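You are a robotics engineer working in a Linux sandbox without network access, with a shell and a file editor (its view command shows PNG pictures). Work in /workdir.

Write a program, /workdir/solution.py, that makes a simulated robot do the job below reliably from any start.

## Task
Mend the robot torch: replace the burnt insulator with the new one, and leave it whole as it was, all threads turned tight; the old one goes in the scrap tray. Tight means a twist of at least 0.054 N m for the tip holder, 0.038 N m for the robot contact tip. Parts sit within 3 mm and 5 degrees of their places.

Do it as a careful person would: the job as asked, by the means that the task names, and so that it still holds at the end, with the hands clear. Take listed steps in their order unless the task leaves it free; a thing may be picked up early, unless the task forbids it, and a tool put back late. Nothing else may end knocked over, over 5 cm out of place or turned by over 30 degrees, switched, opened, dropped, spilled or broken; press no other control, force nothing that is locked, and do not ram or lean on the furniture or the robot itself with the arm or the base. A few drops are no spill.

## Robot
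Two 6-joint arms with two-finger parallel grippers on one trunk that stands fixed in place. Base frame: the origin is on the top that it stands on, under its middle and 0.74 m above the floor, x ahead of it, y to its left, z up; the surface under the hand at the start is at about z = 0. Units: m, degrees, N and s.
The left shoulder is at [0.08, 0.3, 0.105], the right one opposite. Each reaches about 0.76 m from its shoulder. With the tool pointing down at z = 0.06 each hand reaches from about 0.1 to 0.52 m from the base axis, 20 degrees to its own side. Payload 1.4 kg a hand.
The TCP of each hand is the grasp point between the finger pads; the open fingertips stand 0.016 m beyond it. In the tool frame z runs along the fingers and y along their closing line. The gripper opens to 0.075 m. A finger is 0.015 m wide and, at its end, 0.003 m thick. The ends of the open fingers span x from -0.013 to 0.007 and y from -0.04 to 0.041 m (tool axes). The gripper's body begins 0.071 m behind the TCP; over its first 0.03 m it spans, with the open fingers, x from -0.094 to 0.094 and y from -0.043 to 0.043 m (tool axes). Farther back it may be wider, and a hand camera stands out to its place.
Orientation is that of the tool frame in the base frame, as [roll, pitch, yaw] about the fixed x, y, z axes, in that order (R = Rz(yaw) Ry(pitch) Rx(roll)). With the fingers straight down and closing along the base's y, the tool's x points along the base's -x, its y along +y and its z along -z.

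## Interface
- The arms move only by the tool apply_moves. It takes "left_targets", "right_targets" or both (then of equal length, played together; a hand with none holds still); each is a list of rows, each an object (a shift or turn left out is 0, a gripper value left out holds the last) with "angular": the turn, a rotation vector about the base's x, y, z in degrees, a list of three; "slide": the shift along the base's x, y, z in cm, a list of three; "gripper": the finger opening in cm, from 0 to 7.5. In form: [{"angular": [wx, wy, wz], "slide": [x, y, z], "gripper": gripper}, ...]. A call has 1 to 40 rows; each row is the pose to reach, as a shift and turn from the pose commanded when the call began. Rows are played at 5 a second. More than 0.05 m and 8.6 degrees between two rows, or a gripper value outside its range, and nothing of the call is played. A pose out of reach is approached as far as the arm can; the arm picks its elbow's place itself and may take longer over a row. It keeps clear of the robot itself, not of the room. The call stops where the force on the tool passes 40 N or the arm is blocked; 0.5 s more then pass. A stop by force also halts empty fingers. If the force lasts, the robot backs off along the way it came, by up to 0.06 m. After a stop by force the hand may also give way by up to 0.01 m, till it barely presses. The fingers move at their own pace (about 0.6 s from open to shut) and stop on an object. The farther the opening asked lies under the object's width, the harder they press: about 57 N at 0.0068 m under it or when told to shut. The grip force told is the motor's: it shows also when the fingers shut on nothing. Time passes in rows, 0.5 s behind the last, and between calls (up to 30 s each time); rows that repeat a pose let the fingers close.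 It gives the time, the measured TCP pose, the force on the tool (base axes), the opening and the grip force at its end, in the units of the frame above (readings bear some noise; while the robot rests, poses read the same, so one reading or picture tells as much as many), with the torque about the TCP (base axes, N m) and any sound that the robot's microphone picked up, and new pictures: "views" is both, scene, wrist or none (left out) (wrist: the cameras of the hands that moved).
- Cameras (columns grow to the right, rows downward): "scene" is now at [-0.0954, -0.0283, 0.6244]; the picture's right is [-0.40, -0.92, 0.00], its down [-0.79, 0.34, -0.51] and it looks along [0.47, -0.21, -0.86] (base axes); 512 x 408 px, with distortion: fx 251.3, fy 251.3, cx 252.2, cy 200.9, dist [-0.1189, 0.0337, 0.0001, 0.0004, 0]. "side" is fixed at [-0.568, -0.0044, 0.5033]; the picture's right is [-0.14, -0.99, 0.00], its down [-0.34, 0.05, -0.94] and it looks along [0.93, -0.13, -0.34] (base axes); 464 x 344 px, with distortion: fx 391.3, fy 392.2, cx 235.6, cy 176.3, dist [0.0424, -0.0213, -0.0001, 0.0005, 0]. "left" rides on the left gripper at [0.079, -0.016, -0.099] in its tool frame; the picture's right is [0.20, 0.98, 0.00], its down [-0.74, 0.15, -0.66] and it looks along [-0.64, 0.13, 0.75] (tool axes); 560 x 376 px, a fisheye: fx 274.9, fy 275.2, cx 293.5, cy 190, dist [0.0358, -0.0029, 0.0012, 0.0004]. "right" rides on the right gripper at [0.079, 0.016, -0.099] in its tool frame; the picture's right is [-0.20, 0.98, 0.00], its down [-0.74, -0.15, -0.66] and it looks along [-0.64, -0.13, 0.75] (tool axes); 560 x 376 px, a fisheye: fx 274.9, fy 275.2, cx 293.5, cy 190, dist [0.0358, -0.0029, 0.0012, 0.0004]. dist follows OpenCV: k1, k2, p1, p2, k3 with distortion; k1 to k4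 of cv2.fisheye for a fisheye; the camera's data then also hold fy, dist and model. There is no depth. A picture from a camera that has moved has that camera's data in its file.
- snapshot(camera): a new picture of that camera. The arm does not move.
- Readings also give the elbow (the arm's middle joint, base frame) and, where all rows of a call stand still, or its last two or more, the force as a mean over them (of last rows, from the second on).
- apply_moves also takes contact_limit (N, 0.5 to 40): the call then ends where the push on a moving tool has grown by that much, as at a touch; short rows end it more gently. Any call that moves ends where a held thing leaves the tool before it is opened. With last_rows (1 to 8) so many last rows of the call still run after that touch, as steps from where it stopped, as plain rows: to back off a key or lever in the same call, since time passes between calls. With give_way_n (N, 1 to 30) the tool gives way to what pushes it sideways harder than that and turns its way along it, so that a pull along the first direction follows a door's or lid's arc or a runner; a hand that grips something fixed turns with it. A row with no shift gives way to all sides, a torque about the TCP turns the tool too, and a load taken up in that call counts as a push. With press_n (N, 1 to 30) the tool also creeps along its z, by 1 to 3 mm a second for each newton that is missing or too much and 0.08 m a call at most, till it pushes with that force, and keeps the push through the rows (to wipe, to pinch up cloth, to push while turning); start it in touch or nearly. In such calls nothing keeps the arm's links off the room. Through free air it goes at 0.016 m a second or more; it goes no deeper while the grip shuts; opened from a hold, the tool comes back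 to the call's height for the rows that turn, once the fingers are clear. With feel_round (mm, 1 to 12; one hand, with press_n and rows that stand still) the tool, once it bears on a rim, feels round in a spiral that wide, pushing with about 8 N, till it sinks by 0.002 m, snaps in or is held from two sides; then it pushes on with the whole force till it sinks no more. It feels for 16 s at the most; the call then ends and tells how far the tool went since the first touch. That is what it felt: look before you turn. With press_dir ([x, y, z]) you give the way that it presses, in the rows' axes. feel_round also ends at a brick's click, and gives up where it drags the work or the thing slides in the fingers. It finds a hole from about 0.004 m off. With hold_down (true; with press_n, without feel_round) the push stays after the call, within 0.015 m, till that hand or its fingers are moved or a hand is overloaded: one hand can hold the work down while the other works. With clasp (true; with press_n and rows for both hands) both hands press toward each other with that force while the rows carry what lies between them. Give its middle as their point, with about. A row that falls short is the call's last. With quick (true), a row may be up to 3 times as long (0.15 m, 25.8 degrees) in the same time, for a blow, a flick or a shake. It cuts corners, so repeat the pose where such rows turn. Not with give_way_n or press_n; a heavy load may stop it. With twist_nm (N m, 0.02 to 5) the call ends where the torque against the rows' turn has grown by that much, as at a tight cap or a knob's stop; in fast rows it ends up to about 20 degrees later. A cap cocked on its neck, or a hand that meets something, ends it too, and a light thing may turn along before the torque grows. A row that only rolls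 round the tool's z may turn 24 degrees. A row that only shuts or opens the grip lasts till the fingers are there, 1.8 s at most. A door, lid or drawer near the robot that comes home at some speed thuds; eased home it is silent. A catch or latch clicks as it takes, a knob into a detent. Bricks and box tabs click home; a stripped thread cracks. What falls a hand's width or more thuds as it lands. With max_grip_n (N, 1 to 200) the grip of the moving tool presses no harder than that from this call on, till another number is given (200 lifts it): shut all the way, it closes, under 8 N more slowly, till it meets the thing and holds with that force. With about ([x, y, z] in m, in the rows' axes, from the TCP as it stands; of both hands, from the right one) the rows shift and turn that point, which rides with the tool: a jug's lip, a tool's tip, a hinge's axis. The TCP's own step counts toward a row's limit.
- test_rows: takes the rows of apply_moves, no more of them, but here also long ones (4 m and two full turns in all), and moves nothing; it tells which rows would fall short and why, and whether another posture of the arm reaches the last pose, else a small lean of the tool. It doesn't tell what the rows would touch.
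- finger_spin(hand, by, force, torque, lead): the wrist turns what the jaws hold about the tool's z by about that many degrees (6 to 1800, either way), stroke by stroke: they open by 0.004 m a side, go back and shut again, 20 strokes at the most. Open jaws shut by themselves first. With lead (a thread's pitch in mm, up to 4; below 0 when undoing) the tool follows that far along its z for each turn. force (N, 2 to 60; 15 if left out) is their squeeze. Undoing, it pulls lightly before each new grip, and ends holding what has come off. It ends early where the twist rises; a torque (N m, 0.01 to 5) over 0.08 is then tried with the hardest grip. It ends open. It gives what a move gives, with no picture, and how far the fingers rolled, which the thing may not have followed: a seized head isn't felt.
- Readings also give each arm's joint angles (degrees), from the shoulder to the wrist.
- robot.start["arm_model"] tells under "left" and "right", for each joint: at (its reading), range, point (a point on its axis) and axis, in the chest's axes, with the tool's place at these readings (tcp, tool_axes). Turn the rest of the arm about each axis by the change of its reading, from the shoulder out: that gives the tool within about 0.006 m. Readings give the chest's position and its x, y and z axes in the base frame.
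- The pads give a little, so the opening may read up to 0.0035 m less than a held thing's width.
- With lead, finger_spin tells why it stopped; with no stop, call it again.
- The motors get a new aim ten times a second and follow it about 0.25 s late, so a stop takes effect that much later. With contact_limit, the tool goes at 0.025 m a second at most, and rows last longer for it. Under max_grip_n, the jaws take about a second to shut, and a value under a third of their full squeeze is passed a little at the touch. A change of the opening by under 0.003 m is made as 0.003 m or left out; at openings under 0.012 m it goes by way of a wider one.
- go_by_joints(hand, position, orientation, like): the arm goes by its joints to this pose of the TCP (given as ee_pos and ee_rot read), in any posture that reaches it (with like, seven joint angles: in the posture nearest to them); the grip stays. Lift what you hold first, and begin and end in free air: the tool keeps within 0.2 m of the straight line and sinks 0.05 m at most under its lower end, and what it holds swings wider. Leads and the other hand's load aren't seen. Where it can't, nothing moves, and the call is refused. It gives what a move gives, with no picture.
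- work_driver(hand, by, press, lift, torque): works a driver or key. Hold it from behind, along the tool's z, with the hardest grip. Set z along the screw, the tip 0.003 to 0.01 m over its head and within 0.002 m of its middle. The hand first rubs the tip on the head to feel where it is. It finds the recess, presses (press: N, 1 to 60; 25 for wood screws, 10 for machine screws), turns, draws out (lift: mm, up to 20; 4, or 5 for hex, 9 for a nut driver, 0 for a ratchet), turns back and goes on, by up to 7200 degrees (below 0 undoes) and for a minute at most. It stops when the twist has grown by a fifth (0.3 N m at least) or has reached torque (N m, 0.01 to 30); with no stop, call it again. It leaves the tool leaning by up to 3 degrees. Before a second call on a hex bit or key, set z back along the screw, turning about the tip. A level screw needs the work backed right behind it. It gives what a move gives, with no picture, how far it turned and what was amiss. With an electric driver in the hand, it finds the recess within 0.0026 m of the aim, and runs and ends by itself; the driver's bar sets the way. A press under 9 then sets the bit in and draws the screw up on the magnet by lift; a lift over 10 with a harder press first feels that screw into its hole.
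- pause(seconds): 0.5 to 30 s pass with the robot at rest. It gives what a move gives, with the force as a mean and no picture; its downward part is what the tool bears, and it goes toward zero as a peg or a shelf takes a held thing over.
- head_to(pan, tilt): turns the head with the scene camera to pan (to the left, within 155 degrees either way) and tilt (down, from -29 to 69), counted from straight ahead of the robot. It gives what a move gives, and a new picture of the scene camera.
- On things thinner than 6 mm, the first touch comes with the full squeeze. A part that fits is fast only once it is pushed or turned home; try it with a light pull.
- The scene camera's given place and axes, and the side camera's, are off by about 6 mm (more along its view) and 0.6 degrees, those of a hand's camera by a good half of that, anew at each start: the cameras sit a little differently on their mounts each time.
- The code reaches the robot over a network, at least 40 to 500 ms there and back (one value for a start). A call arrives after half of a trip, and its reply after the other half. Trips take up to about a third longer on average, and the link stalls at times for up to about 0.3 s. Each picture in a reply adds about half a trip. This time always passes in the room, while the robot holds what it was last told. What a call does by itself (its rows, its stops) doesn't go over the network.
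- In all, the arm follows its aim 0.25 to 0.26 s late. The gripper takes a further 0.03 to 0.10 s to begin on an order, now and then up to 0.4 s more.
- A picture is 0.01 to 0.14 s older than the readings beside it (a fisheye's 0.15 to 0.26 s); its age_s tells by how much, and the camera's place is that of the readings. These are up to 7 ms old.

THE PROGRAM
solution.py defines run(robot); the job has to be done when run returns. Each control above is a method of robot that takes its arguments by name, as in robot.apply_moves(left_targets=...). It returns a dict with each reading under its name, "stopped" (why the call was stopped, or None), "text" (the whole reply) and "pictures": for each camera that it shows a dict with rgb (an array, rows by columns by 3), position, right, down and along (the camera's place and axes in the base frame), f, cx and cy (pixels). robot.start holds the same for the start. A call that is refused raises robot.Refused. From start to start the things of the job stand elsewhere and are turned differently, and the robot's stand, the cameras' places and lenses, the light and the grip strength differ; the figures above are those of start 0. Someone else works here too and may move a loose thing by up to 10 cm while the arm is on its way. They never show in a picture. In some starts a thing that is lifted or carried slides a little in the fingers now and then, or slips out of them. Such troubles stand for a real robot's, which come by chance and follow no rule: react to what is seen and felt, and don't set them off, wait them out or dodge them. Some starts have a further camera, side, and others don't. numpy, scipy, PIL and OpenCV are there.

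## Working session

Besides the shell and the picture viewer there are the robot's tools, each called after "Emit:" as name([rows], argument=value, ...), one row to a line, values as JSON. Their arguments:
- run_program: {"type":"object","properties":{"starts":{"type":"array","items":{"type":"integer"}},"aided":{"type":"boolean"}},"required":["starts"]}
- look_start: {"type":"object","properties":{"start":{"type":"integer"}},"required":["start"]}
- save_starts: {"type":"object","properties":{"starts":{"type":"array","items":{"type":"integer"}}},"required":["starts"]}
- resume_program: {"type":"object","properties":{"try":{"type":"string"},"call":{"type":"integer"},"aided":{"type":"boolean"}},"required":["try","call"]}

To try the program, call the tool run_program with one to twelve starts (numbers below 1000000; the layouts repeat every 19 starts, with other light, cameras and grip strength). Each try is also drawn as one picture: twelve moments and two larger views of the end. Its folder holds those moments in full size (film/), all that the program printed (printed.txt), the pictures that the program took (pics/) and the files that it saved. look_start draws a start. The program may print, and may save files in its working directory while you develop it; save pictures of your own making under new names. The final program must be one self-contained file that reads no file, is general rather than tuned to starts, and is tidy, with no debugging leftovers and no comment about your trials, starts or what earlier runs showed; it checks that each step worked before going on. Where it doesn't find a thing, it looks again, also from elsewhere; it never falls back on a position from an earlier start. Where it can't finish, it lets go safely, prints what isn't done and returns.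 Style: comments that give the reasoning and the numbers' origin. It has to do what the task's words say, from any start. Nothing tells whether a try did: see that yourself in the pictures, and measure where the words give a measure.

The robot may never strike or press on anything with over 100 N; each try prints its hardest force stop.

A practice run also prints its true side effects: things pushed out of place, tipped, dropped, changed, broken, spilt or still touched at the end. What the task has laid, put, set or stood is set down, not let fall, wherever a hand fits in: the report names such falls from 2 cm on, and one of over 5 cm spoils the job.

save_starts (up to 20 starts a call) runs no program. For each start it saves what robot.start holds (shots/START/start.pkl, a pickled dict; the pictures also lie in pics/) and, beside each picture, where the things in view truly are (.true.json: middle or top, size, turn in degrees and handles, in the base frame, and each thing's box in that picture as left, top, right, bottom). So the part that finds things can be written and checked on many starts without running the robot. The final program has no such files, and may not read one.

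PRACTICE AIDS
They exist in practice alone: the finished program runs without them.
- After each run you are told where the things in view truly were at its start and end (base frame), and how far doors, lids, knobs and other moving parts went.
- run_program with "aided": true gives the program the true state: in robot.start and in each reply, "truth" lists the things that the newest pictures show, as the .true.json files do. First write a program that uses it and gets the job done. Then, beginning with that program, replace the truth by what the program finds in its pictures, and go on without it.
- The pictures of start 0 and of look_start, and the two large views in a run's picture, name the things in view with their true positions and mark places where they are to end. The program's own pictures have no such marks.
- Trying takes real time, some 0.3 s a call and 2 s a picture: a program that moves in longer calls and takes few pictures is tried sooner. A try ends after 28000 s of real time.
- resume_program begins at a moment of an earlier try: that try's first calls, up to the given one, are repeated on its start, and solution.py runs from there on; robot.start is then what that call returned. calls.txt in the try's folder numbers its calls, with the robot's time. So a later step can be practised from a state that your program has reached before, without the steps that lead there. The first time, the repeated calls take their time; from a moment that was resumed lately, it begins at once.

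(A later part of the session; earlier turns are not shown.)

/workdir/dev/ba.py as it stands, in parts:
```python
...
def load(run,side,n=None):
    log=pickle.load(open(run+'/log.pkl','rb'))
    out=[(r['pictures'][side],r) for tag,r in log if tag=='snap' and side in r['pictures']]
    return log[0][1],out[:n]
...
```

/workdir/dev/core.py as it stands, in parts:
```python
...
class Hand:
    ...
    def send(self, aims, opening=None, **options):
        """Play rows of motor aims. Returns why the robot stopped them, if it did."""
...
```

```bash
cd /workdir && cat dev/x.py && cat dev/build.py && cat dev/sum.sh && cat dev/t12.py
```

```text
# ---- dev helpers: logging round the real program
import pickle, copy, time, traceback, sys
np.set_printoptions(precision=2,suppress=True,linewidth=190)
import builtins
def log(*a):
    with open('log.txt','a') as f: builtins.print(*a,file=f)
def say(*a): log('>>>',*a); builtins.print(*a)
class Rec:
    def __init__(s,robot,n=0): s._r=robot; s.n=n; s.start=robot.start; s.Refused=robot.Refused; s.last=robot.start
    def __getattr__(s,k):
        f=getattr(s._r,k)
        def g(**kw):
            r=f(**kw); s.n+=1; s.last=r
            extra=[l for l in r['text'].split('\n') if l.startswith(('heard','stopped')) or 'short' in l]; extra=[e[-70:] for e in extra]
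            if extra: log(f"    ![{s.n}] t={r.get('t')} {extra}")
            return r
        return g
def slim(w): return {k:v for k,v in w.__dict__.items() if k not in ('tones','colours','gradients')}
def load_views(path):
    out=[]
    ds=[]
    with open(path,'rb') as f:
        while f.peek(1):
            d=pickle.load(f); ds+=d if isinstance(d,list) else [d]
    for d in ds:
        if d['hidden'].ndim==1: d['hidden']=np.unpackbits(d['hidden']).reshape(d['rgb'].shape[:2])>0
        v=View.__new__(View); v.carried=np.zeros(d['rgb'].shape[:2],bool); v.__dict__.update(d); out.append(v)
    return out
def truth(r,name):
    for t in r.get('truth',[]) or []:
        if name in t['name'] and 'centre' in t: return t
PARTS={p.name:p for p in (NOZZLE,DIFFUSER,HOLDER,BURNT,FRESH)}
class Pk(pickle.Pickler):
    def persistent_id(s,o):
        if isinstance(o,Part): return 'P'+o.name
        if isinstance(o,Rec): return 'R'
        if isinstance(o,type) and o in (Job,Hand,Chain,Room,Hold,View): return 'C'+o.__name__
def unpickle(path,robot=None):
    class U(pickle.Unpickler):
        def persistent_load(s,k): return robot if k=='R' else PARTS[k[1:]] if k[0]=='P' else globals()[k[1:]]
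    return U(open(path,'rb')).load()
LOG=[]; VIEWS=[]; DEV={}
def _wrap(cls,name,after):
    f=getattr(cls,name)
    def g(self,*a,**k):
        r=f(self,*a,**k); after(self,r,*a,**k); return r
    setattr(cls,name,g)
def _sent(h,r,aims,opening=None,**o):
    LOG.append(dict(n=h.robot.n,t=h.reply['t'],aim=np.array(aims[-1]),q=h.q.copy(),p=h.pose()[0],sag=h.sag.copy(),F=h.force,T=h.torque,w=h.width,o=o,opening=opening,stop=r))
_wrap(Hand,'send',_sent)
def _looked(h,v):
    v.n=h.robot.n; v.truth=h.robot.last.get('truth'); j=DEV.get('job'); v.stage=DEV.get('stage')
    v.held=None if j is None or j.hold is None else (j.hold.part.name,j.hold.lean,j.hold.foot.copy(),j.hold.axis.copy())
    d=slim(v); d['hidden']=np.packbits(d['hidden']); d.pop('carried',None)
    with open('all.views','ab') as f: pickle.dump(d,f)
_wrap(Hand,'look',_looked)
def at(j): return f"[{j.robot.n}|{j.hand.reply['t']:.0f}s]"
def tt(j,part):
    t=truth(j.robot.last,{'nozzle':'nozzle','diffuser':'diffuser'}.get(part.name,part.name))
    return '' if not t else f" *{t['centre']} y{t['yaw']} t{t['tilt']}"
FITS=[]; _refit=refit
def refit(*a):
    r=_refit(*a); FITS.append(r); del FITS[:-40]; return r
_as=Hold.as_seen
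def _as_seen(h,view):
    FITS.clear(); r=_as(h,view); j=DEV.get('job')
    def d(f): return f"d={(f[0]+f[1]*h.pinch-h.foot-h.axis*h.pinch)*1000} a={np.degrees(np.cross(h.axis,f[1]))[:2]} s={f[2]:.2f}"
    w=max(FITS[1:],key=lambda f:f[2],default=None)
    if j: log(f"  {at(j)} hold {h.part.name} {d(FITS[0])}"+(f" | wide {d(w)}" if w else '')+(' CHANGED' if r is not h else '')+tt(j,h.part))
    return r
Hold.as_seen=_as_seen
_wrap(Job,'height_on_torch',lambda j,r,part,view: log(f"  {at(j)} seat {part.name} dz={(FITS[-1][0][2]-part.seat)*1000:.1f} share {FITS[-1][2]:.2f}{tt(j,part)}"))
_wrap(Job,'inspect',lambda j,r,part,point,floor,*a: log(f"  {at(j)} inspect {part.name} at {point*1000} -> "+(f"foot {r[1]*1000} axis {r[2]} share {r[0]:.2f}" if r[3] else 'no')+tt(j,part)))
_wrap(Job,'close_on',lambda j,r,part: log(f"  {at(j)} grip {part.name} w={j.hand.width*1000:.1f} lean {j.hold.lean:.1f} tilt {j.hold.tilt:.0f} yaw {wrap(j.hand.yaw()-j.outward(j.hand.pose()[0])):.0f} at {j.held_foot()*1000}"))
_wrap(Job,'let_go',lambda j,r,foot: log(f"  {at(j)} let go at {foot*1000} r={beside(foot,j.hand.chain.foot):.2f}"))
DEV['axis']=np.zeros(3); _ins=Job.insert; _br=Job.bring; PECKS=[]
def _bring(j,foot,yaw,step=0.004,**o):
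    r=_br(j,foot,yaw,step,**o)
    if step==0.0015: PECKS.append(np.r_[(turn(-UP*yaw)@(j.held_foot()-DEV['axis']))[:2],r]*1000)
    return r
def _insert(j,axis,mouth,rest,yaw,*a):
    PECKS.clear(); DEV['axis']=axis; part=j.hold.part
    try: _ins(j,axis,mouth,rest,yaw,*a)
    finally: log(f"  {at(j)} pecks {len(PECKS)}: "+' '.join('(%.1f %.1f %.1f)'%tuple(p) for p in PECKS)+(f" dz={(j.feet[part][2]-rest)*1000:.1f}" if part in j.feet else ''))
Job.bring=_bring; Job.insert=_insert
_wrap(Job,'twist',lambda j,r,hold,z,lag,most: log(f"  {at(j)} twist {r} lags",np.array([abs(e['aim'][5]-e['sag'][5]-e['q'][5]) for e in LOG[-8:]]).round(1)))
def _surveyed(j,r):
    t=truth(j.robot.start,'nozzle')
    log(f"  {at(j)} offset {j.hand.offset} mount {j.hand.mount} torch {j.torch*1000} {t and t['centre']} cloud {j.room.cloud and j.room.cloud.n}")
_wrap(Job,'survey',_surveyed)
_steps=Job.steps
def _logged_steps(job):
    def step(k,name,f,*args):
        def g():
            again=DEV.get('stage')==k; DEV['stage']=k; DEV['job']=job
            if again: return f(*args)
            if job.hand is not None:
                reply,job.hand.reply=job.hand.reply,None
                with open(f'{k}.ck','wb') as o: Pk(o).dump((job.robot.n,{a:b for a,b in job.__dict__.items() if a!='scenes'}))
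                job.hand.reply=reply
            log(f"{k} {name} (call {job.robot.n}, real {time.time()-DEV['t0']:.0f}s)"); sys.stdout.flush()
            f(*args)
        def h():
            try: g()
            except Astray: raise
            except Exception: log(''.join(l for l in traceback.format_exc().splitlines(True) if 'File' in l or l[0]!=' ')[-500:]); raise
        return name,h
    # the two survey steps share the number 0
    return [step(k,*s) for k,s in ((max(i-1,0),s) for i,s in enumerate(_steps(job))) if DEV.get('first',0)<=k<DEV.get('last',99)]
Job.steps=_logged_steps
_run=run
def run(robot):
    DEV['t0']=time.time(); robot=Rec(robot); globals()['print']=say
    if DEV.get('resume'):
        robot.n,state=unpickle('/workdir/runs/%s/%d.ck'%(DEV['resume'],DEV['first']),robot)
        def init(job,r): job.__dict__.update(state); job.hand.reply=robot.start; job.goal=job.goal or (np.zeros(3),np.eye(3)); job.__dict__.setdefault("shunned",[np.zeros(3)])
        Job.__init__=init
    try: _run(robot)
    finally:
        pickle.dump(LOG,open('send.pkl','wb'))
        import resource; log(f"end real {time.time()-DEV['t0']:.0f}s cpu {time.process_time():.0f}s mem {resource.getrusage(0).ru_maxrss//1024}MB")
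_sight=sight
def sight(views,part,foot,half):
    r=_sight(views,part,foot,half)
    with open('sights.txt','a') as f: builtins.print(DEV.get('stage'),sys._getframe(1).f_code.co_name,part.name.replace(' ','_'),'%.2f'%FITS[-1][2],file=f)
    return r
import sys,glob
src=''.join(open(f).read() for f in sorted(glob.glob('/workdir/src/*.py')))
open('/workdir/dev/core.py','w').write(src)
for e in sys.argv[1:]: src+='\n'+open(e).read()
open('/workdir/solution.py','w').write(src)
for d in runs/$1_*; do echo "${d#runs/}: $(grep -E 'seat ' $d/log.txt | sed -E 's/.*seat ([a-z]{3})[a-z ]* dz=([-0-9.]+) share ([0-9.]+).*/\1 \2/' | tr '\n' ' ') | $(grep twist $d/log.txt | sed -E 's/.*twist (True|False) lags.*/\1/' | tr '\n' ' ') | pecks $(grep pecks $d/log.txt | sed -E 's/.*pecks ([0-9]+).*/\1/' | tr '\n' ' ')"; done
exec(open('/workdir/dev/core.py').read())
import glob,json,sys
ims=[]
for d in sorted(glob.glob('runs/%s_*'%sys.argv[1])):
    fs=[f for f in sorted(glob.glob(d+'/pics/*.png')) if 'scene' not in f and 'side' not in f]
    # the last picture that shows the red ring large, with something white above it
    best=None
    for f in fs[::-1][:14]:
        im=cv2.imread(f)[::-1,::-1]; b,g,r=[im[...,k].astype(int) for k in range(3)]
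        m=((r>2.6*g)&(r>2.4*b)&(abs(g-b)<0.12*r+4)&(r>50)).astype(np.uint8); m[:120]=0; m[:,:200]=0; m[:,360:]=0
        n,_,st,c=cv2.connectedComponentsWithStats(m)
        if n>1 and st[1:,4].max()>60:
            k=1+st[1:,4].argmax(); x,y=c[k].astype(int); im=cv2.copyMakeBorder(np.ascontiguousarray(im),100,100,100,100,0)
            best=cv2.resize(im[y+100-95:y+100+45,x+100-45:x+100+45],None,fx=2.6,fy=2.6); break
    if best is None: best=np.zeros((364,234,3),np.uint8)
    cv2.putText(best,d.split('start')[1]+' '+f[-13:-4].strip('/'),(4,16),0,0.5,(0,255,255),1); ims.append(best)
cv2.imwrite('pics/a.png',np.vstack([np.hstack(ims[:6]),np.hstack(ims[6:12])]))
```

```bash
cd /workdir && cp solution.py final_b.py && python3 dev/build.py dev/x.py && python3 -c "
s=[80003+ 1001*i for i in range(12)]
print(s,[x%19 for x in s])"
```

```text
[80003, 81004, 82005, 83006, 84007, 85008, 86009, 87010, 88011, 89012, 90013, 91014] [13, 7, 1, 14, 8, 2, 15, 9, 3, 16, 10, 4]
```

Emit:
run_program(starts=[80003,81004,82005,83006,84007,85008,86009,87010,88011,89012,90013,91014])

```text
start 80003: the program ran to its end; ended at 696 s after 274 calls; force stops 0; side effects: none; picture: runs/039_start80003/film.png
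truly, at the start (base frame, m): new insulator middle [0.057, -0.077, 0.006], turned 28.0 degrees; long gas nozzle middle [0.228, -0.111, 0.095], turned -45.0 degrees; scrap top [0.352, -0.304, 0.004], turned -77.0 degrees; scrap tray middle [0.352, -0.304, 0.013], turned -77.0 degrees; magnifying glass middle [0.133, 0.501, 0.009], turned -20.0 degrees; leaflet middle [0.477, 0.03, 0.133], turned -64.0 degrees; parts block middle [0.165, 0.014, 0.009], turned -24.0 degrees
truly, at the end (base frame, m): new insulator middle [0.228, -0.111, 0.076], turned -57.0 degrees; robot contact tip middle [0.228, -0.111, 0.123], turned -164.0 degrees; long gas nozzle middle [0.228, -0.111, 0.095], turned -50.0 degrees; burnt insulator middle [0.349, -0.297, 0.01], turned -108.0 degrees; scrap top [0.352, -0.304, 0.004], turned -77.0 degrees; parts block middle [0.165, 0.014, 0.009], turned -24.0 degrees; magnifying glass middle [0.133, 0.501, 0.009], turned -20.0 degrees; scrap tray middle [0.352, -0.304, 0.013], turned -77.0 degrees; leaflet middle [0.477, 0.03, 0.133], turned -64.0 degrees
The torch is mended.

start 81004: the program ran to its end; ended at 636 s after 287 calls; force stops 0; side effects: none; picture: runs/039_start81004/film.png
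truly, at the start (base frame, m): new insulator middle [0.111, -0.095, 0.006], turned 81.0 degrees; long gas nozzle middle [0.299, -0.182, 0.095], turned -45.0 degrees; scrap top [0.417, -0.367, 0.004], turned -76.0 degrees; scrap tray middle [0.417, -0.367, 0.013], turned -76.0 degrees; magnifying glass middle [0.204, 0.43, 0.009], turned -20.0 degrees; parts block middle [0.293, -0.062, 0.009], turned -15.0 degrees; leaflet middle [0.475, 0.037, 0.133], turned -45.0 degrees
truly, at the end (base frame, m): new insulator middle [0.299, -0.181, 0.076], turned 31.0 degrees; robot contact tip middle [0.299, -0.182, 0.123], turned 133.0 degrees; long gas nozzle middle [0.299, -0.182, 0.095], turned -47.0 degrees; burnt insulator middle [0.417, -0.363, 0.01], turned -69.0 degrees; scrap top [0.417, -0.367, 0.004], turned -76.0 degrees; magnifying glass middle [0.204, 0.43, 0.009], turned -20.0 degrees; parts block middle [0.293, -0.062, 0.009], turned -15.0 degrees; scrap tray middle [0.417, -0.367, 0.013], turned -76.0 degrees; leaflet middle [0.475, 0.037, 0.133], turned -45.0 degrees
The torch is mended.

start 82005: the program ran to its end; ended at 652 s after 298 calls; force stops 0; side effects: none; picture: runs/039_start82005/film.png
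truly, at the start (base frame, m): new insulator middle [0.298, 0.248, 0.006], turned 111.0 degrees; robot contact tip middle [0.384, 0.267, 0.123], turned -135.0 degrees; long gas nozzle middle [0.384, 0.267, 0.095], turned -135.0 degrees; scrap top [0.215, 0.157, 0.004], turned -137.0 degrees; scrap tray middle [0.215, 0.157, 0.013], turned -137.0 degrees; leaflet middle [0.654, 0.124, 0.133], turned -155.0 degrees
truly, at the end (base frame, m): new insulator middle [0.384, 0.266, 0.076], turned 9.0 degrees; robot contact tip middle [0.384, 0.267, 0.123], turned 43.0 degrees; long gas nozzle middle [0.384, 0.266, 0.095], turned -136.0 degrees; burnt insulator middle [0.216, 0.158, 0.01], turned -171.0 degrees; scrap top [0.215, 0.157, 0.004], turned -137.0 degrees; scrap tray middle [0.215, 0.157, 0.013], turned -137.0 degrees; parts block middle [0.585, 0.391, 0.009], turned -101.0 degrees; leaflet middle [0.654, 0.124, 0.133], turned -155.0 degrees
The torch is mended.

start 83006: the program ran to its end; ended at 705 s after 292 calls; force stops 0; side effects: none; picture: runs/039_start83006/film.png
truly, at the start (base frame, m): new insulator middle [0.238, 0.192, 0.006], turned -78.0 degrees; long gas nozzle middle [0.384, 0.267, 0.095], turned -135.0 degrees; scrap top [0.218, 0.327, 0.004], turned -28.0 degrees; scrap tray middle [0.218, 0.327, 0.013], turned -28.0 degrees; leaflet middle [0.595, -0.025, 0.133], turned -130.0 degrees
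truly, at the end (base frame, m): new insulator middle [0.384, 0.266, 0.076], turned 51.0 degrees; robot contact tip middle [0.384, 0.267, 0.123], turned 42.0 degrees; long gas nozzle middle [0.384, 0.266, 0.095], turned -136.0 degrees; burnt insulator middle [0.236, 0.315, 0.01], turned -169.0 degrees; scrap top [0.218, 0.327, 0.004], turned -28.0 degrees; scrap tray middle [0.218, 0.327, 0.013], turned -28.0 degrees; parts block middle [0.621, 0.304, 0.009], turned -174.0 degrees; leaflet middle [0.595, -0.025, 0.133], turned -130.0 degrees
The torch is mended.

start 84007: the program ran to its end; ended at 686 s after 304 calls; force stops 0; side effects: none; picture: runs/039_start84007/film.png
truly, at the start (base frame, m): new insulator middle [0.28, 0.241, 0.006], turned -105.0 degrees; robot contact tip middle [0.313, 0.196, 0.123], turned -135.0 degrees; long gas nozzle middle [0.313, 0.196, 0.095], turned -135.0 degrees; scrap top [0.147, 0.137, 0.004], turned -112.0 degrees; parts block middle [0.484, 0.141, 0.009], turned -134.0 degrees; scrap tray middle [0.147, 0.137, 0.013], turned -112.0 degrees; leaflet middle [0.528, -0.051, 0.133], turned -137.0 degrees
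truly, at the end (base frame, m): new insulator middle [0.313, 0.196, 0.076], turned -68.0 degrees; robot contact tip middle [0.313, 0.196, 0.123], turned 48.0 degrees; long gas nozzle middle [0.313, 0.196, 0.095], turned -132.0 degrees; burnt insulator middle [0.147, 0.144, 0.01], turned -98.0 degrees; scrap top [0.147, 0.137, 0.004], turned -112.0 degrees; parts block middle [0.484, 0.141, 0.009], turned -134.0 degrees; scrap tray middle [0.147, 0.137, 0.013], turned -112.0 degrees; leaflet middle [0.528, -0.051, 0.133], turned -137.0 degrees
Trying again: the diffuser left the fingers.
The torch is mended.

start 85008: the program ran to its end; ended at 739 s after 295 calls; force stops 0; side effects: none; picture: runs/039_start85008/film.png
truly, at the start (base frame, m): new insulator middle [0.194, -0.192, 0.006], turned 143.0 degrees; robot contact tip middle [0.299, -0.182, 0.123], turned -45.0 degrees; long gas nozzle middle [0.299, -0.182, 0.095], turned -45.0 degrees; scrap top [0.46, -0.398, 0.004], turned -47.0 degrees; scrap tray middle [0.46, -0.398, 0.013], turned -47.0 degrees; leaflet middle [0.554, -0.094, 0.133], turned -55.0 degrees; magnifying glass middle [0.204, 0.43, 0.009], turned -20.0 degrees; parts block middle [0.192, -0.055, 0.009], turned -22.0 degrees
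truly, at the end (base frame, m): new insulator middle [0.299, -0.182, 0.076], turned -138.0 degrees; robot contact tip middle [0.299, -0.182, 0.123], turned 131.0 degrees; long gas nozzle middle [0.3, -0.181, 0.095], turned -48.0 degrees; burnt insulator middle [0.46, -0.391, 0.01], turned -43.0 degrees; scrap top [0.46, -0.398, 0.004], turned -47.0 degrees; parts block middle [0.192, -0.055, 0.009], turned -22.0 degrees; leaflet middle [0.554, -0.094, 0.133], turned -55.0 degrees; magnifying glass middle [0.204, 0.43, 0.009], turned -20.0 degrees; scrap tray middle [0.46, -0.398, 0.013], turned -47.0 degrees
Trying again: the nozzle left the fingers.
The torch is mended.

start 86009: the program ran to its end; ended at 720 s after 280 calls; force stops 0; side effects: none; picture: runs/039_start86009/film.png
truly, at the start (base frame, m): new insulator middle [0.186, -0.187, 0.006], turned -27.0 degrees; robot contact tip middle [0.299, -0.182, 0.123], turned -45.0 degrees; long gas nozzle middle [0.299, -0.182, 0.095], turned -45.0 degrees; scrap top [0.371, -0.414, 0.004], turned -50.0 degrees; scrap tray middle [0.371, -0.414, 0.013], turned -50.0 degrees; magnifying glass middle [0.204, 0.43, 0.009], turned -20.0 degrees; leaflet middle [0.514, 0.048, 0.133], turned -36.0 degrees; parts block middle [0.177, -0.032, 0.009], turned -81.0 degrees
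truly, at the end (base frame, m): new insulator middle [0.299, -0.182, 0.076], turned -104.0 degrees; robot contact tip middle [0.299, -0.182, 0.123], turned 132.0 degrees; long gas nozzle middle [0.299, -0.182, 0.095], turned -46.0 degrees; burnt insulator middle [0.369, -0.409, 0.01], turned -48.0 degrees; scrap top [0.371, -0.415, 0.004], turned -50.0 degrees; magnifying glass middle [0.204, 0.43, 0.009], turned -20.0 degrees; parts block middle [0.177, -0.032, 0.009], turned -81.0 degrees; scrap tray middle [0.371, -0.415, 0.013], turned -50.0 degrees; leaflet middle [0.514, 0.048, 0.133], turned -36.0 degrees
The torch is mended.

start 87010: the program ran to its end; ended at 767 s after 272 calls; force stops 0; side effects: none; picture: runs/039_start87010/film.png
truly, at the start (base frame, m): new insulator middle [0.237, -0.32, 0.006], turned 92.0 degrees; robot contact tip middle [0.299, -0.182, 0.123], turned -45.0 degrees; long gas nozzle middle [0.299, -0.182, 0.095], turned -45.0 degrees; scrap top [0.445, -0.44, 0.004], turned -18.0 degrees; magnifying glass middle [0.204, 0.43, 0.009], turned -20.0 degrees; scrap tray middle [0.445, -0.44, 0.013], turned -18.0 degrees; parts block middle [0.258, -0.068, 0.009], turned -53.0 degrees; leaflet middle [0.49, 0.047, 0.133], turned -50.0 degrees
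truly, at the end (base frame, m): new insulator middle [0.299, -0.181, 0.076], turned 127.0 degrees; robot contact tip middle [0.299, -0.182, 0.123], turned -165.0 degrees; long gas nozzle middle [0.298, -0.182, 0.095], turned -47.0 degrees; burnt insulator middle [0.441, -0.438, 0.01], turned -32.0 degrees; scrap top [0.445, -0.44, 0.004], turned -18.0 degrees; magnifying glass middle [0.204, 0.43, 0.009], turned -20.0 degrees; parts block middle [0.258, -0.068, 0.009], turned -53.0 degrees; leaflet middle [0.49, 0.047, 0.133], turned -50.0 degrees; scrap tray middle [0.445, -0.44, 0.013], turned -18.0 degrees
The torch is mended.

start 88011: the program ran to its end; ended at 685 s after 296 calls; force stops 0; side effects: none; picture: runs/039_start88011/film.png
truly, at the start (base frame, m): new insulator middle [0.404, 0.118, 0.006], turned 137.0 degrees; long gas nozzle middle [0.384, 0.267, 0.095], turned -135.0 degrees; scrap top [0.286, -0.013, 0.004], turned -157.0 degrees; scrap tray middle [0.286, -0.013, 0.013], turned -157.0 degrees; parts block middle [0.503, 0.417, 0.009], turned -152.0 degrees; leaflet middle [0.637, 0.081, 0.133], turned -140.0 degrees
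truly, at the end (base frame, m): new insulator middle [0.385, 0.266, 0.076], turned 104.0 degrees; robot contact tip middle [0.384, 0.267, 0.123], turned 40.0 degrees; long gas nozzle middle [0.384, 0.267, 0.095], turned -141.0 degrees; burnt insulator middle [0.288, -0.018, 0.01], turned 174.0 degrees; scrap top [0.286, -0.013, 0.004], turned -157.0 degrees; scrap tray middle [0.286, -0.013, 0.013], turned -157.0 degrees; parts block middle [0.503, 0.417, 0.009], turned -152.0 degrees; leaflet middle [0.637, 0.081, 0.133], turned -140.0 degrees
The torch is mended.

start 89012: the program ran to its end; ended at 714 s after 278 calls; force stops 0; side effects: none; picture: runs/039_start89012/film.png
truly, at the start (base frame, m): new insulator middle [0.452, 0.442, 0.006], turned 53.0 degrees; long gas nozzle middle [0.384, 0.267, 0.095], turned -135.0 degrees; scrap top [0.135, 0.113, 0.004], turned -167.0 degrees; leaflet middle [0.669, 0.098, 0.133], turned -133.0 degrees; scrap tray middle [0.135, 0.113, 0.013], turned -167.0 degrees; parts block middle [0.578, 0.379, 0.009], turned -109.0 degrees
truly, at the end (base frame, m): new insulator middle [0.384, 0.267, 0.076], turned 25.0 degrees; robot contact tip middle [0.384, 0.267, 0.123], turned 40.0 degrees; long gas nozzle middle [0.384, 0.266, 0.095], turned -138.0 degrees; burnt insulator middle [0.129, 0.117, 0.01], turned 153.0 degrees; scrap top [0.135, 0.113, 0.004], turned -167.0 degrees; parts block middle [0.578, 0.379, 0.009], turned -109.0 degrees; leaflet middle [0.669, 0.098, 0.133], turned -133.0 degrees; scrap tray middle [0.135, 0.113, 0.013], turned -167.0 degrees
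The torch is mended.

start 90013: the program ran to its end; ended at 632 s after 290 calls; force stops 0; side effects: none; picture: runs/039_start90013/film.png
truly, at the start (base frame, m): new insulator middle [0.267, -0.253, 0.006], turned -152.0 degrees; robot contact tip middle [0.334, -0.217, 0.123], turned -45.0 degrees; long gas nozzle middle [0.334, -0.217, 0.095], turned -45.0 degrees; magnifying glass middle [0.239, 0.395, 0.009], turned -20.0 degrees; scrap tray middle [0.54, -0.396, 0.013], turned -30.0 degrees; leaflet middle [0.621, -0.15, 0.133], turned -33.0 degrees; parts block middle [0.143, -0.082, 0.009], turned -32.0 degrees
truly, at the end (base frame, m): new insulator middle [0.334, -0.217, 0.076], turned 166.0 degrees; robot contact tip middle [0.334, -0.217, 0.123], turned 132.0 degrees; long gas nozzle middle [0.335, -0.217, 0.095], turned -45.0 degrees; burnt insulator middle [0.534, -0.39, 0.01], turned -42.0 degrees; scrap top [0.54, -0.396, 0.004], turned -30.0 degrees; magnifying glass middle [0.239, 0.395, 0.009], turned -20.0 degrees; parts block middle [0.143, -0.082, 0.009], turned -32.0 degrees; leaflet middle [0.621, -0.15, 0.133], turned -33.0 degrees; scrap tray middle [0.54, -0.396, 0.013], turned -30.0 degrees
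The torch is mended.

start 91014: the program ran to its end; ended at 663 s after 291 calls; force stops 0; side effects: none; picture: runs/039_start91014/film.png
truly, at the start (base frame, m): new insulator middle [0.164, -0.002, 0.006], turned -40.0 degrees; robot contact tip middle [0.299, -0.182, 0.123], turned -45.0 degrees; long gas nozzle middle [0.299, -0.182, 0.095], turned -45.0 degrees; scrap top [0.383, -0.119, 0.004], turned -124.0 degrees; scrap tray middle [0.383, -0.119, 0.013], turned -124.0 degrees; parts block middle [0.257, 0.037, 0.009], turned -40.0 degrees; magnifying glass middle [0.204, 0.43, 0.009], turned -20.0 degrees; leaflet middle [0.617, -0.059, 0.133], turned -49.0 degrees
truly, at the end (base frame, m): new insulator middle [0.299, -0.182, 0.076], turned -80.0 degrees; robot contact tip middle [0.299, -0.182, 0.123], turned 136.0 degrees; long gas nozzle middle [0.299, -0.182, 0.095], turned -46.0 degrees; burnt insulator middle [0.382, -0.124, 0.01], turned -103.0 degrees; scrap top [0.383, -0.119, 0.004], turned -124.0 degrees; scrap tray middle [0.383, -0.119, 0.013], turned -124.0 degrees; parts block middle [0.257, 0.037, 0.009], turned -40.0 degrees; magnifying glass middle [0.204, 0.43, 0.009], turned -20.0 degrees; leaflet middle [0.617, -0.059, 0.133], turned -49.0 degrees
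The torch is mended.
```

```bash
cd /workdir && bash dev/sum.sh 039 && cat runs/039_*/sights.txt | python3 -c "
import sys,collections
d=collections.defaultdict(list)
for l in sys.stdin:
    a=l.split(); d[tuple(a[:3])].append(float(a[3]))
for k,v in d.items(): print(k,len(v),sorted(v)[:6],max(v))
" ; grep -n -B6 -A12 'Trying again' runs/039_start84007/log.txt | cut -c1-220; echo; grep -n -B6 -A12 'Trying again' runs/039_start85008/log.txt | cut -c1-220; python3 dev/t12.py 039
```

```text
039_start80003: new 1.6 tip 2.1 tip 0.4 dif 0.5 noz -0.0  | True True  | pecks 1 1 1 1 1 
039_start81004: new 0.5 tip 4.1 tip 0.2 dif 1.5 noz 0.4  | True True  | pecks 1 1 1 1 1 
039_start82005: new -3.2 tip 3.6 tip -0.5 dif -0.9 noz 0.7  | True True  | pecks 1 2 1 1 1 
039_start83006: new -0.5 tip 3.5 tip -0.0 dif -0.4 noz 0.5  | True True  | pecks 1 1 1 1 1 
039_start84007: new 1.8 tip 3.8 tip 0.6 dif -0.4 noz -0.0  | True True  | pecks 1 1 1 1 1 
039_start85008: new 0.3 tip 4.0 tip -0.5 dif 0.9 noz 1.3  | True True  | pecks 1 1 1 1 1 
039_start86009: new -0.2 tip 3.7 tip -0.2 dif 0.7 noz -0.9  | True True  | pecks 1 2 1 1 1 
039_start87010: new -2.0 tip 2.1 tip 0.2 dif 1.4 noz -0.5  | True True  | pecks 1 1 1 1 1 
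039_start88011: new -0.1 tip 4.1 tip 0.3 dif 0.5 noz 1.5  | True True  | pecks 1 1 1 1 1 
039_start89012: new 0.1 tip 3.7 tip -0.1 dif 1.1 noz -0.2  | True True  | pecks 1 1 1 1 1 
039_start90013: new 1.5 tip 4.0 tip -0.2 dif 0.5 noz 0.2  | True True  | pecks 1 1 1 1 1 
039_start91014: new -0.6 tip 3.7 tip 0.2 dif 1.1 noz 1.0  | True True  | pecks 1 1 1 1 1 
('0', 'survey', 'nozzle') 12 [0.8, 0.83, 0.88, 0.9, 0.92, 0.93] 0.96
('1', 'check_standing', 'nozzle') 12 [0.88, 0.9, 0.9, 0.91, 0.91, 0.93] 0.95
('2', 'check_standing', 'diffuser') 12 [0.72, 0.77, 0.8, 0.8, 0.8, 0.82] 0.86
('3', 'nest', 'diffuser') 12 [0.72, 0.77, 0.79, 0.82, 0.83, 0.83] 0.92
('3', 'check_standing', 'tip_holder') 12 [0.73, 0.73, 0.76, 0.77, 0.78, 0.78] 0.84
('4', 'check_standing', 'burnt_insulator') 12 [0.74, 0.75, 0.78, 0.82, 0.83, 0.85] 0.89
('5', 'inspect', 'new_insulator') 24 [0.83, 0.86, 0.88, 0.88, 0.88, 0.88] 0.92
('5', 'reach_for', 'new_insulator') 36 [0.72, 0.78, 0.78, 0.78, 0.8, 0.82] 0.92
('6', 'inspect', 'tip_holder') 24 [0.66, 0.68, 0.71, 0.72, 0.72, 0.73] 0.88
('6', 'reach_for', 'tip_holder') 36 [0.65, 0.67, 0.72, 0.72, 0.72, 0.72] 0.88
('8', 'inspect', 'diffuser') 26 [0.79, 0.79, 0.8, 0.82, 0.83, 0.83] 0.93
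('8', 'reach_for', 'diffuser') 36 [0.73, 0.75, 0.79, 0.79, 0.79, 0.8] 0.93
('9', 'inspect', 'nozzle') 26 [0.92, 0.92, 0.93, 0.94, 0.94, 0.94] 0.95
('9', 'reach_for', 'nozzle') 39 [0.88, 0.89, 0.9, 0.91, 0.92, 0.92] 0.95
('2', 'inspect', 'diffuser') 4 [0.82, 0.85, 0.86, 0.89] 0.89
('2', 'reach_for', 'diffuser') 3 [0.8, 0.82, 0.89] 0.89
8-  [39|72s] hold nozzle d=[-0.41 -0.02 -0.69] a=[ 0.28 -0.51] s=0.82
9-  [41|75s] let go at [351.75  73.35   0.  ] r=0.38
10-2 take off the diffuser (call 43, real 145s)
11-  [46|85s] grip diffuser w=18.8 lean 6.1 tilt 0 yaw -0 at [302.32 200.63  94.  ]
12-  [49|90s] hold diffuser d=[-0.71  0.05  0.65] a=[ 0.68 -1.37] s=0.79
13-    ![50] t=94.2 ['e held thing left the tool; the commanded pose is now the measured one']
14:>>> Trying again: the diffuser left the fingers.
15-  [54|101s] inspect diffuser at [426.7  252.33   9.  ] -> foot [425.9  253.23   0.  ] axis [-0. -0.  1.] share 0.54
16-  [60|118s] inspect diffuser at [429.64 254.88   9.5 ] -> foot [427.83 252.91   0.  ] axis [-0. -0.  1.] share 0.63
17-  [66|131s] grip diffuser w=18.8 lean 5.9 tilt 0 yaw -15 at [427.69 253.49   0.06]
18-  [68|133s] hold diffuser d=[-1.1  -0.06  0.47] a=[-0.21 -1.67] s=0.87
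19-  [70|136s] hold diffuser d=[-1.11 -0.07  0.4 ] a=[-0.03 -2.02] s=0.85
20-  [72|139s] hold diffuser d=[-1.13 -0.09  0.54] a=[-0.07 -1.76] s=0.88
21-  [74|142s] let go at [427.51 253.1    0.  ] r=0.37
22-3 unscrew the tip holder (call 76, real 254s)
23-  [119|270s] grip tip holder w=11.4 lean 6.1 tilt 0 yaw -0 at [302.17 200.28  77.  ]
24-  [122|274s] hold tip holder d=[-0.17  0.06 -1.19] a=[-0.52 -1.13] s=0.62 | wide d=[-3.23 -0.12  2.8 ] a=[0.72 1.75] s=0.58
25-  [124|279s] hold tip holder d=[-0.76 -0.18 -1.06] a=[ 0.18 -1.64] s=0.55 | wide d=[-2.06 -0.09  0.76] a=[ 0.4  -0.24] s=0.66
26-  [132|290s] let go at [428.35 250.15   9.05] r=0.38

56-  [250|635s] seat diffuser dz=0.9 share 0.42
57-9 push on the nozzle (call 250, real 977s)
58-  [254|649s] inspect nozzle at [ 255.91 -301.17   44.  ] -> foot [ 255.3  -301.08    0.  ] axis [-0. -0.  1.] share 0.95
59-  [258|657s] grip nozzle w=26.0 lean 10.0 tilt 0 yaw 46 at [ 255.72 -301.56    0.09]
60-  [260|660s] hold nozzle d=[ 0.14  0.03 -0.69] a=[-0.12 -0.62] s=0.89
61-    ![261] t=662.4 ['e held thing left the tool; the commanded pose is now the measured one']
62:>>> Trying again: the nozzle left the fingers.
63-  [265|678s] inspect nozzle at [ 258.09 -302.79   44.  ] -> foot [ 256.09 -303.54    0.  ] axis [-0. -0.  1.] share 0.95
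64-  [269|686s] grip nozzle w=26.0 lean 9.8 tilt 0 yaw 46 at [ 256.08 -303.84    0.1 ]
65-  [271|689s] hold nozzle d=[-0.1  -0.04 -0.75] a=[-0.05 -0.54] s=0.86
66-  [273|695s] hold nozzle d=[-0.26 -0.07 -0.51] a=[-0.06 -0.23] s=0.91
67-  [282|714s] let go at [ 297.47 -172.38   53.74] r=0.26
68-  [282|714s] pecks 1: (0.4 0.3 -0.1) dz=5.7
69-  [286|722s] grip nozzle w=25.7 lean -5.0 tilt 0 yaw 0 at [ 297.4  -172.22   53.74]
70-    ![288] t=726.7 ['heard: snap']
71-  [291|732s] let go at [ 299.43 -171.06   46.17] r=0.27
72-  [293|734s] seat nozzle dz=1.3 share 0.77
73->>> The torch is mended.
74-end real 1125s cpu 27s mem 255MB
```

View /workdir/pics/a.png

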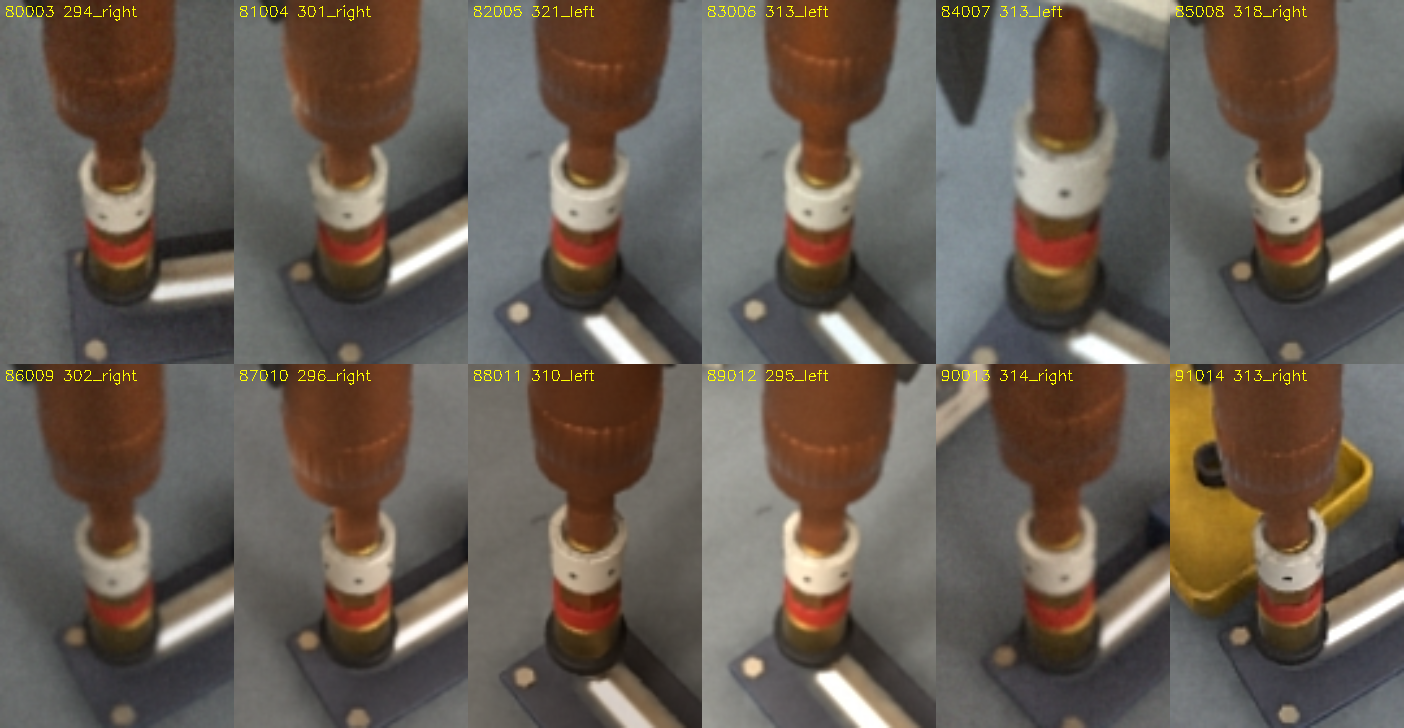

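```bash
cd /workdir && sed -n 46,54p runs/039_start84007/calls.txt | cut -c1-200; echo; sed -n 257,264p runs/039_start85008/calls.txt | cut -c1-200; python3 - <<'E'
import pickle,numpy as np
np.set_printoptions(precision=1,suppress=True)
for d,lo,hi in (('039_start84007',47,52),('039_start85008',258,263)):
    for e in pickle.load(open(f'runs/{d}/send.pkl','rb')):
        if lo<=e['n']<=hi: print(d[-5:],e['n'],e['t'],e['p']*1000,'w',round(e['w']*1000,1),e['F'],str(e['stop'])[:50])
E
grep -h 'seat diffuser' runs/03[5-9]_*/log.txt | sed -E 's/.*share ([0-9.]+).*/\1/' | sort | tr '\n' ' '
```

```text
46 85.0 s apply_moves
47 86.6 s apply_moves
48 89.0 s apply_moves
49 89.7 s apply_moves
50 94.2 s apply_moves
51 95.9 s apply_moves
52 96.7 s apply_moves
53 100.3 s apply_moves
54 101.0 s apply_moves

257 656.2 s apply_moves
258 657.4 s apply_moves
259 659.3 s apply_moves
260 660.3 s apply_moves
261 662.4 s apply_moves
262 669.1 s apply_moves
263 670.1 s apply_moves
264 677.4 s apply_moves
84007 47 86.6 [302.  200.3 123.9] w 18.8 [ 0.2 -0.5 -0.3] None
84007 48 89.0 [302.4 200.7 168.6] w 18.8 [-1.4  0.8 -2.5] None
84007 49 89.7 [302.3 200.7 168.6] w 18.8 [-0.1  0.5 -1.2] None
84007 50 94.2 [426.2 252.5  58.8] w 0.0 [ 1.1 -0.3  0.3] stopped in row 18 (left hand): the held thing left
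84007 51 95.9 [422.4 257.7  61.7] w 0.0 [ 0.7 -0.2  0. ] None
84007 52 96.7 [422.4 257.7  61.6] w 0.0 [ 0.1  0.5 -0.5] None
85008 258 657.4 [ 254.5 -302.7   51.1] w 26.0 [-1.4  0.  -0.9] None
85008 259 659.3 [ 252.8 -302.9   70.9] w 26.0 [-0.5  0.5 -0.7] None
85008 260 660.3 [ 252.8 -302.9   70.9] w 26.0 [-0.6 -0.3 -0.9] None
85008 261 662.4 [ 253.2 -303.5  170.2] w 0.0 [-1.9  0.2 -2.6] stopped in row 6 (right hand): the held thing left
85008 262 669.1 [ 253.8 -297.7  140.4] w 0.0 [-1.2  0.6 -1.5] None
85008 263 670.1 [ 253.8 -297.8  140.4] w 0.0 [-0.5  0.   0.1] None
0.00 0.00 0.00 0.00 0.00 0.42 0.42 0.45 0.45 0.49 0.49 0.49 0.49 0.49 0.51 0.51 0.51 0.51 0.52 0.52 0.52 0.52 0.52 0.52 0.52 0.54 0.54 0.54 0.55 0.55 0.55 0.56 0.56 0.56 0.56 0.56 0.56 0.56 0.58 0.58 0.58 0.59 0.59 0.68 
```

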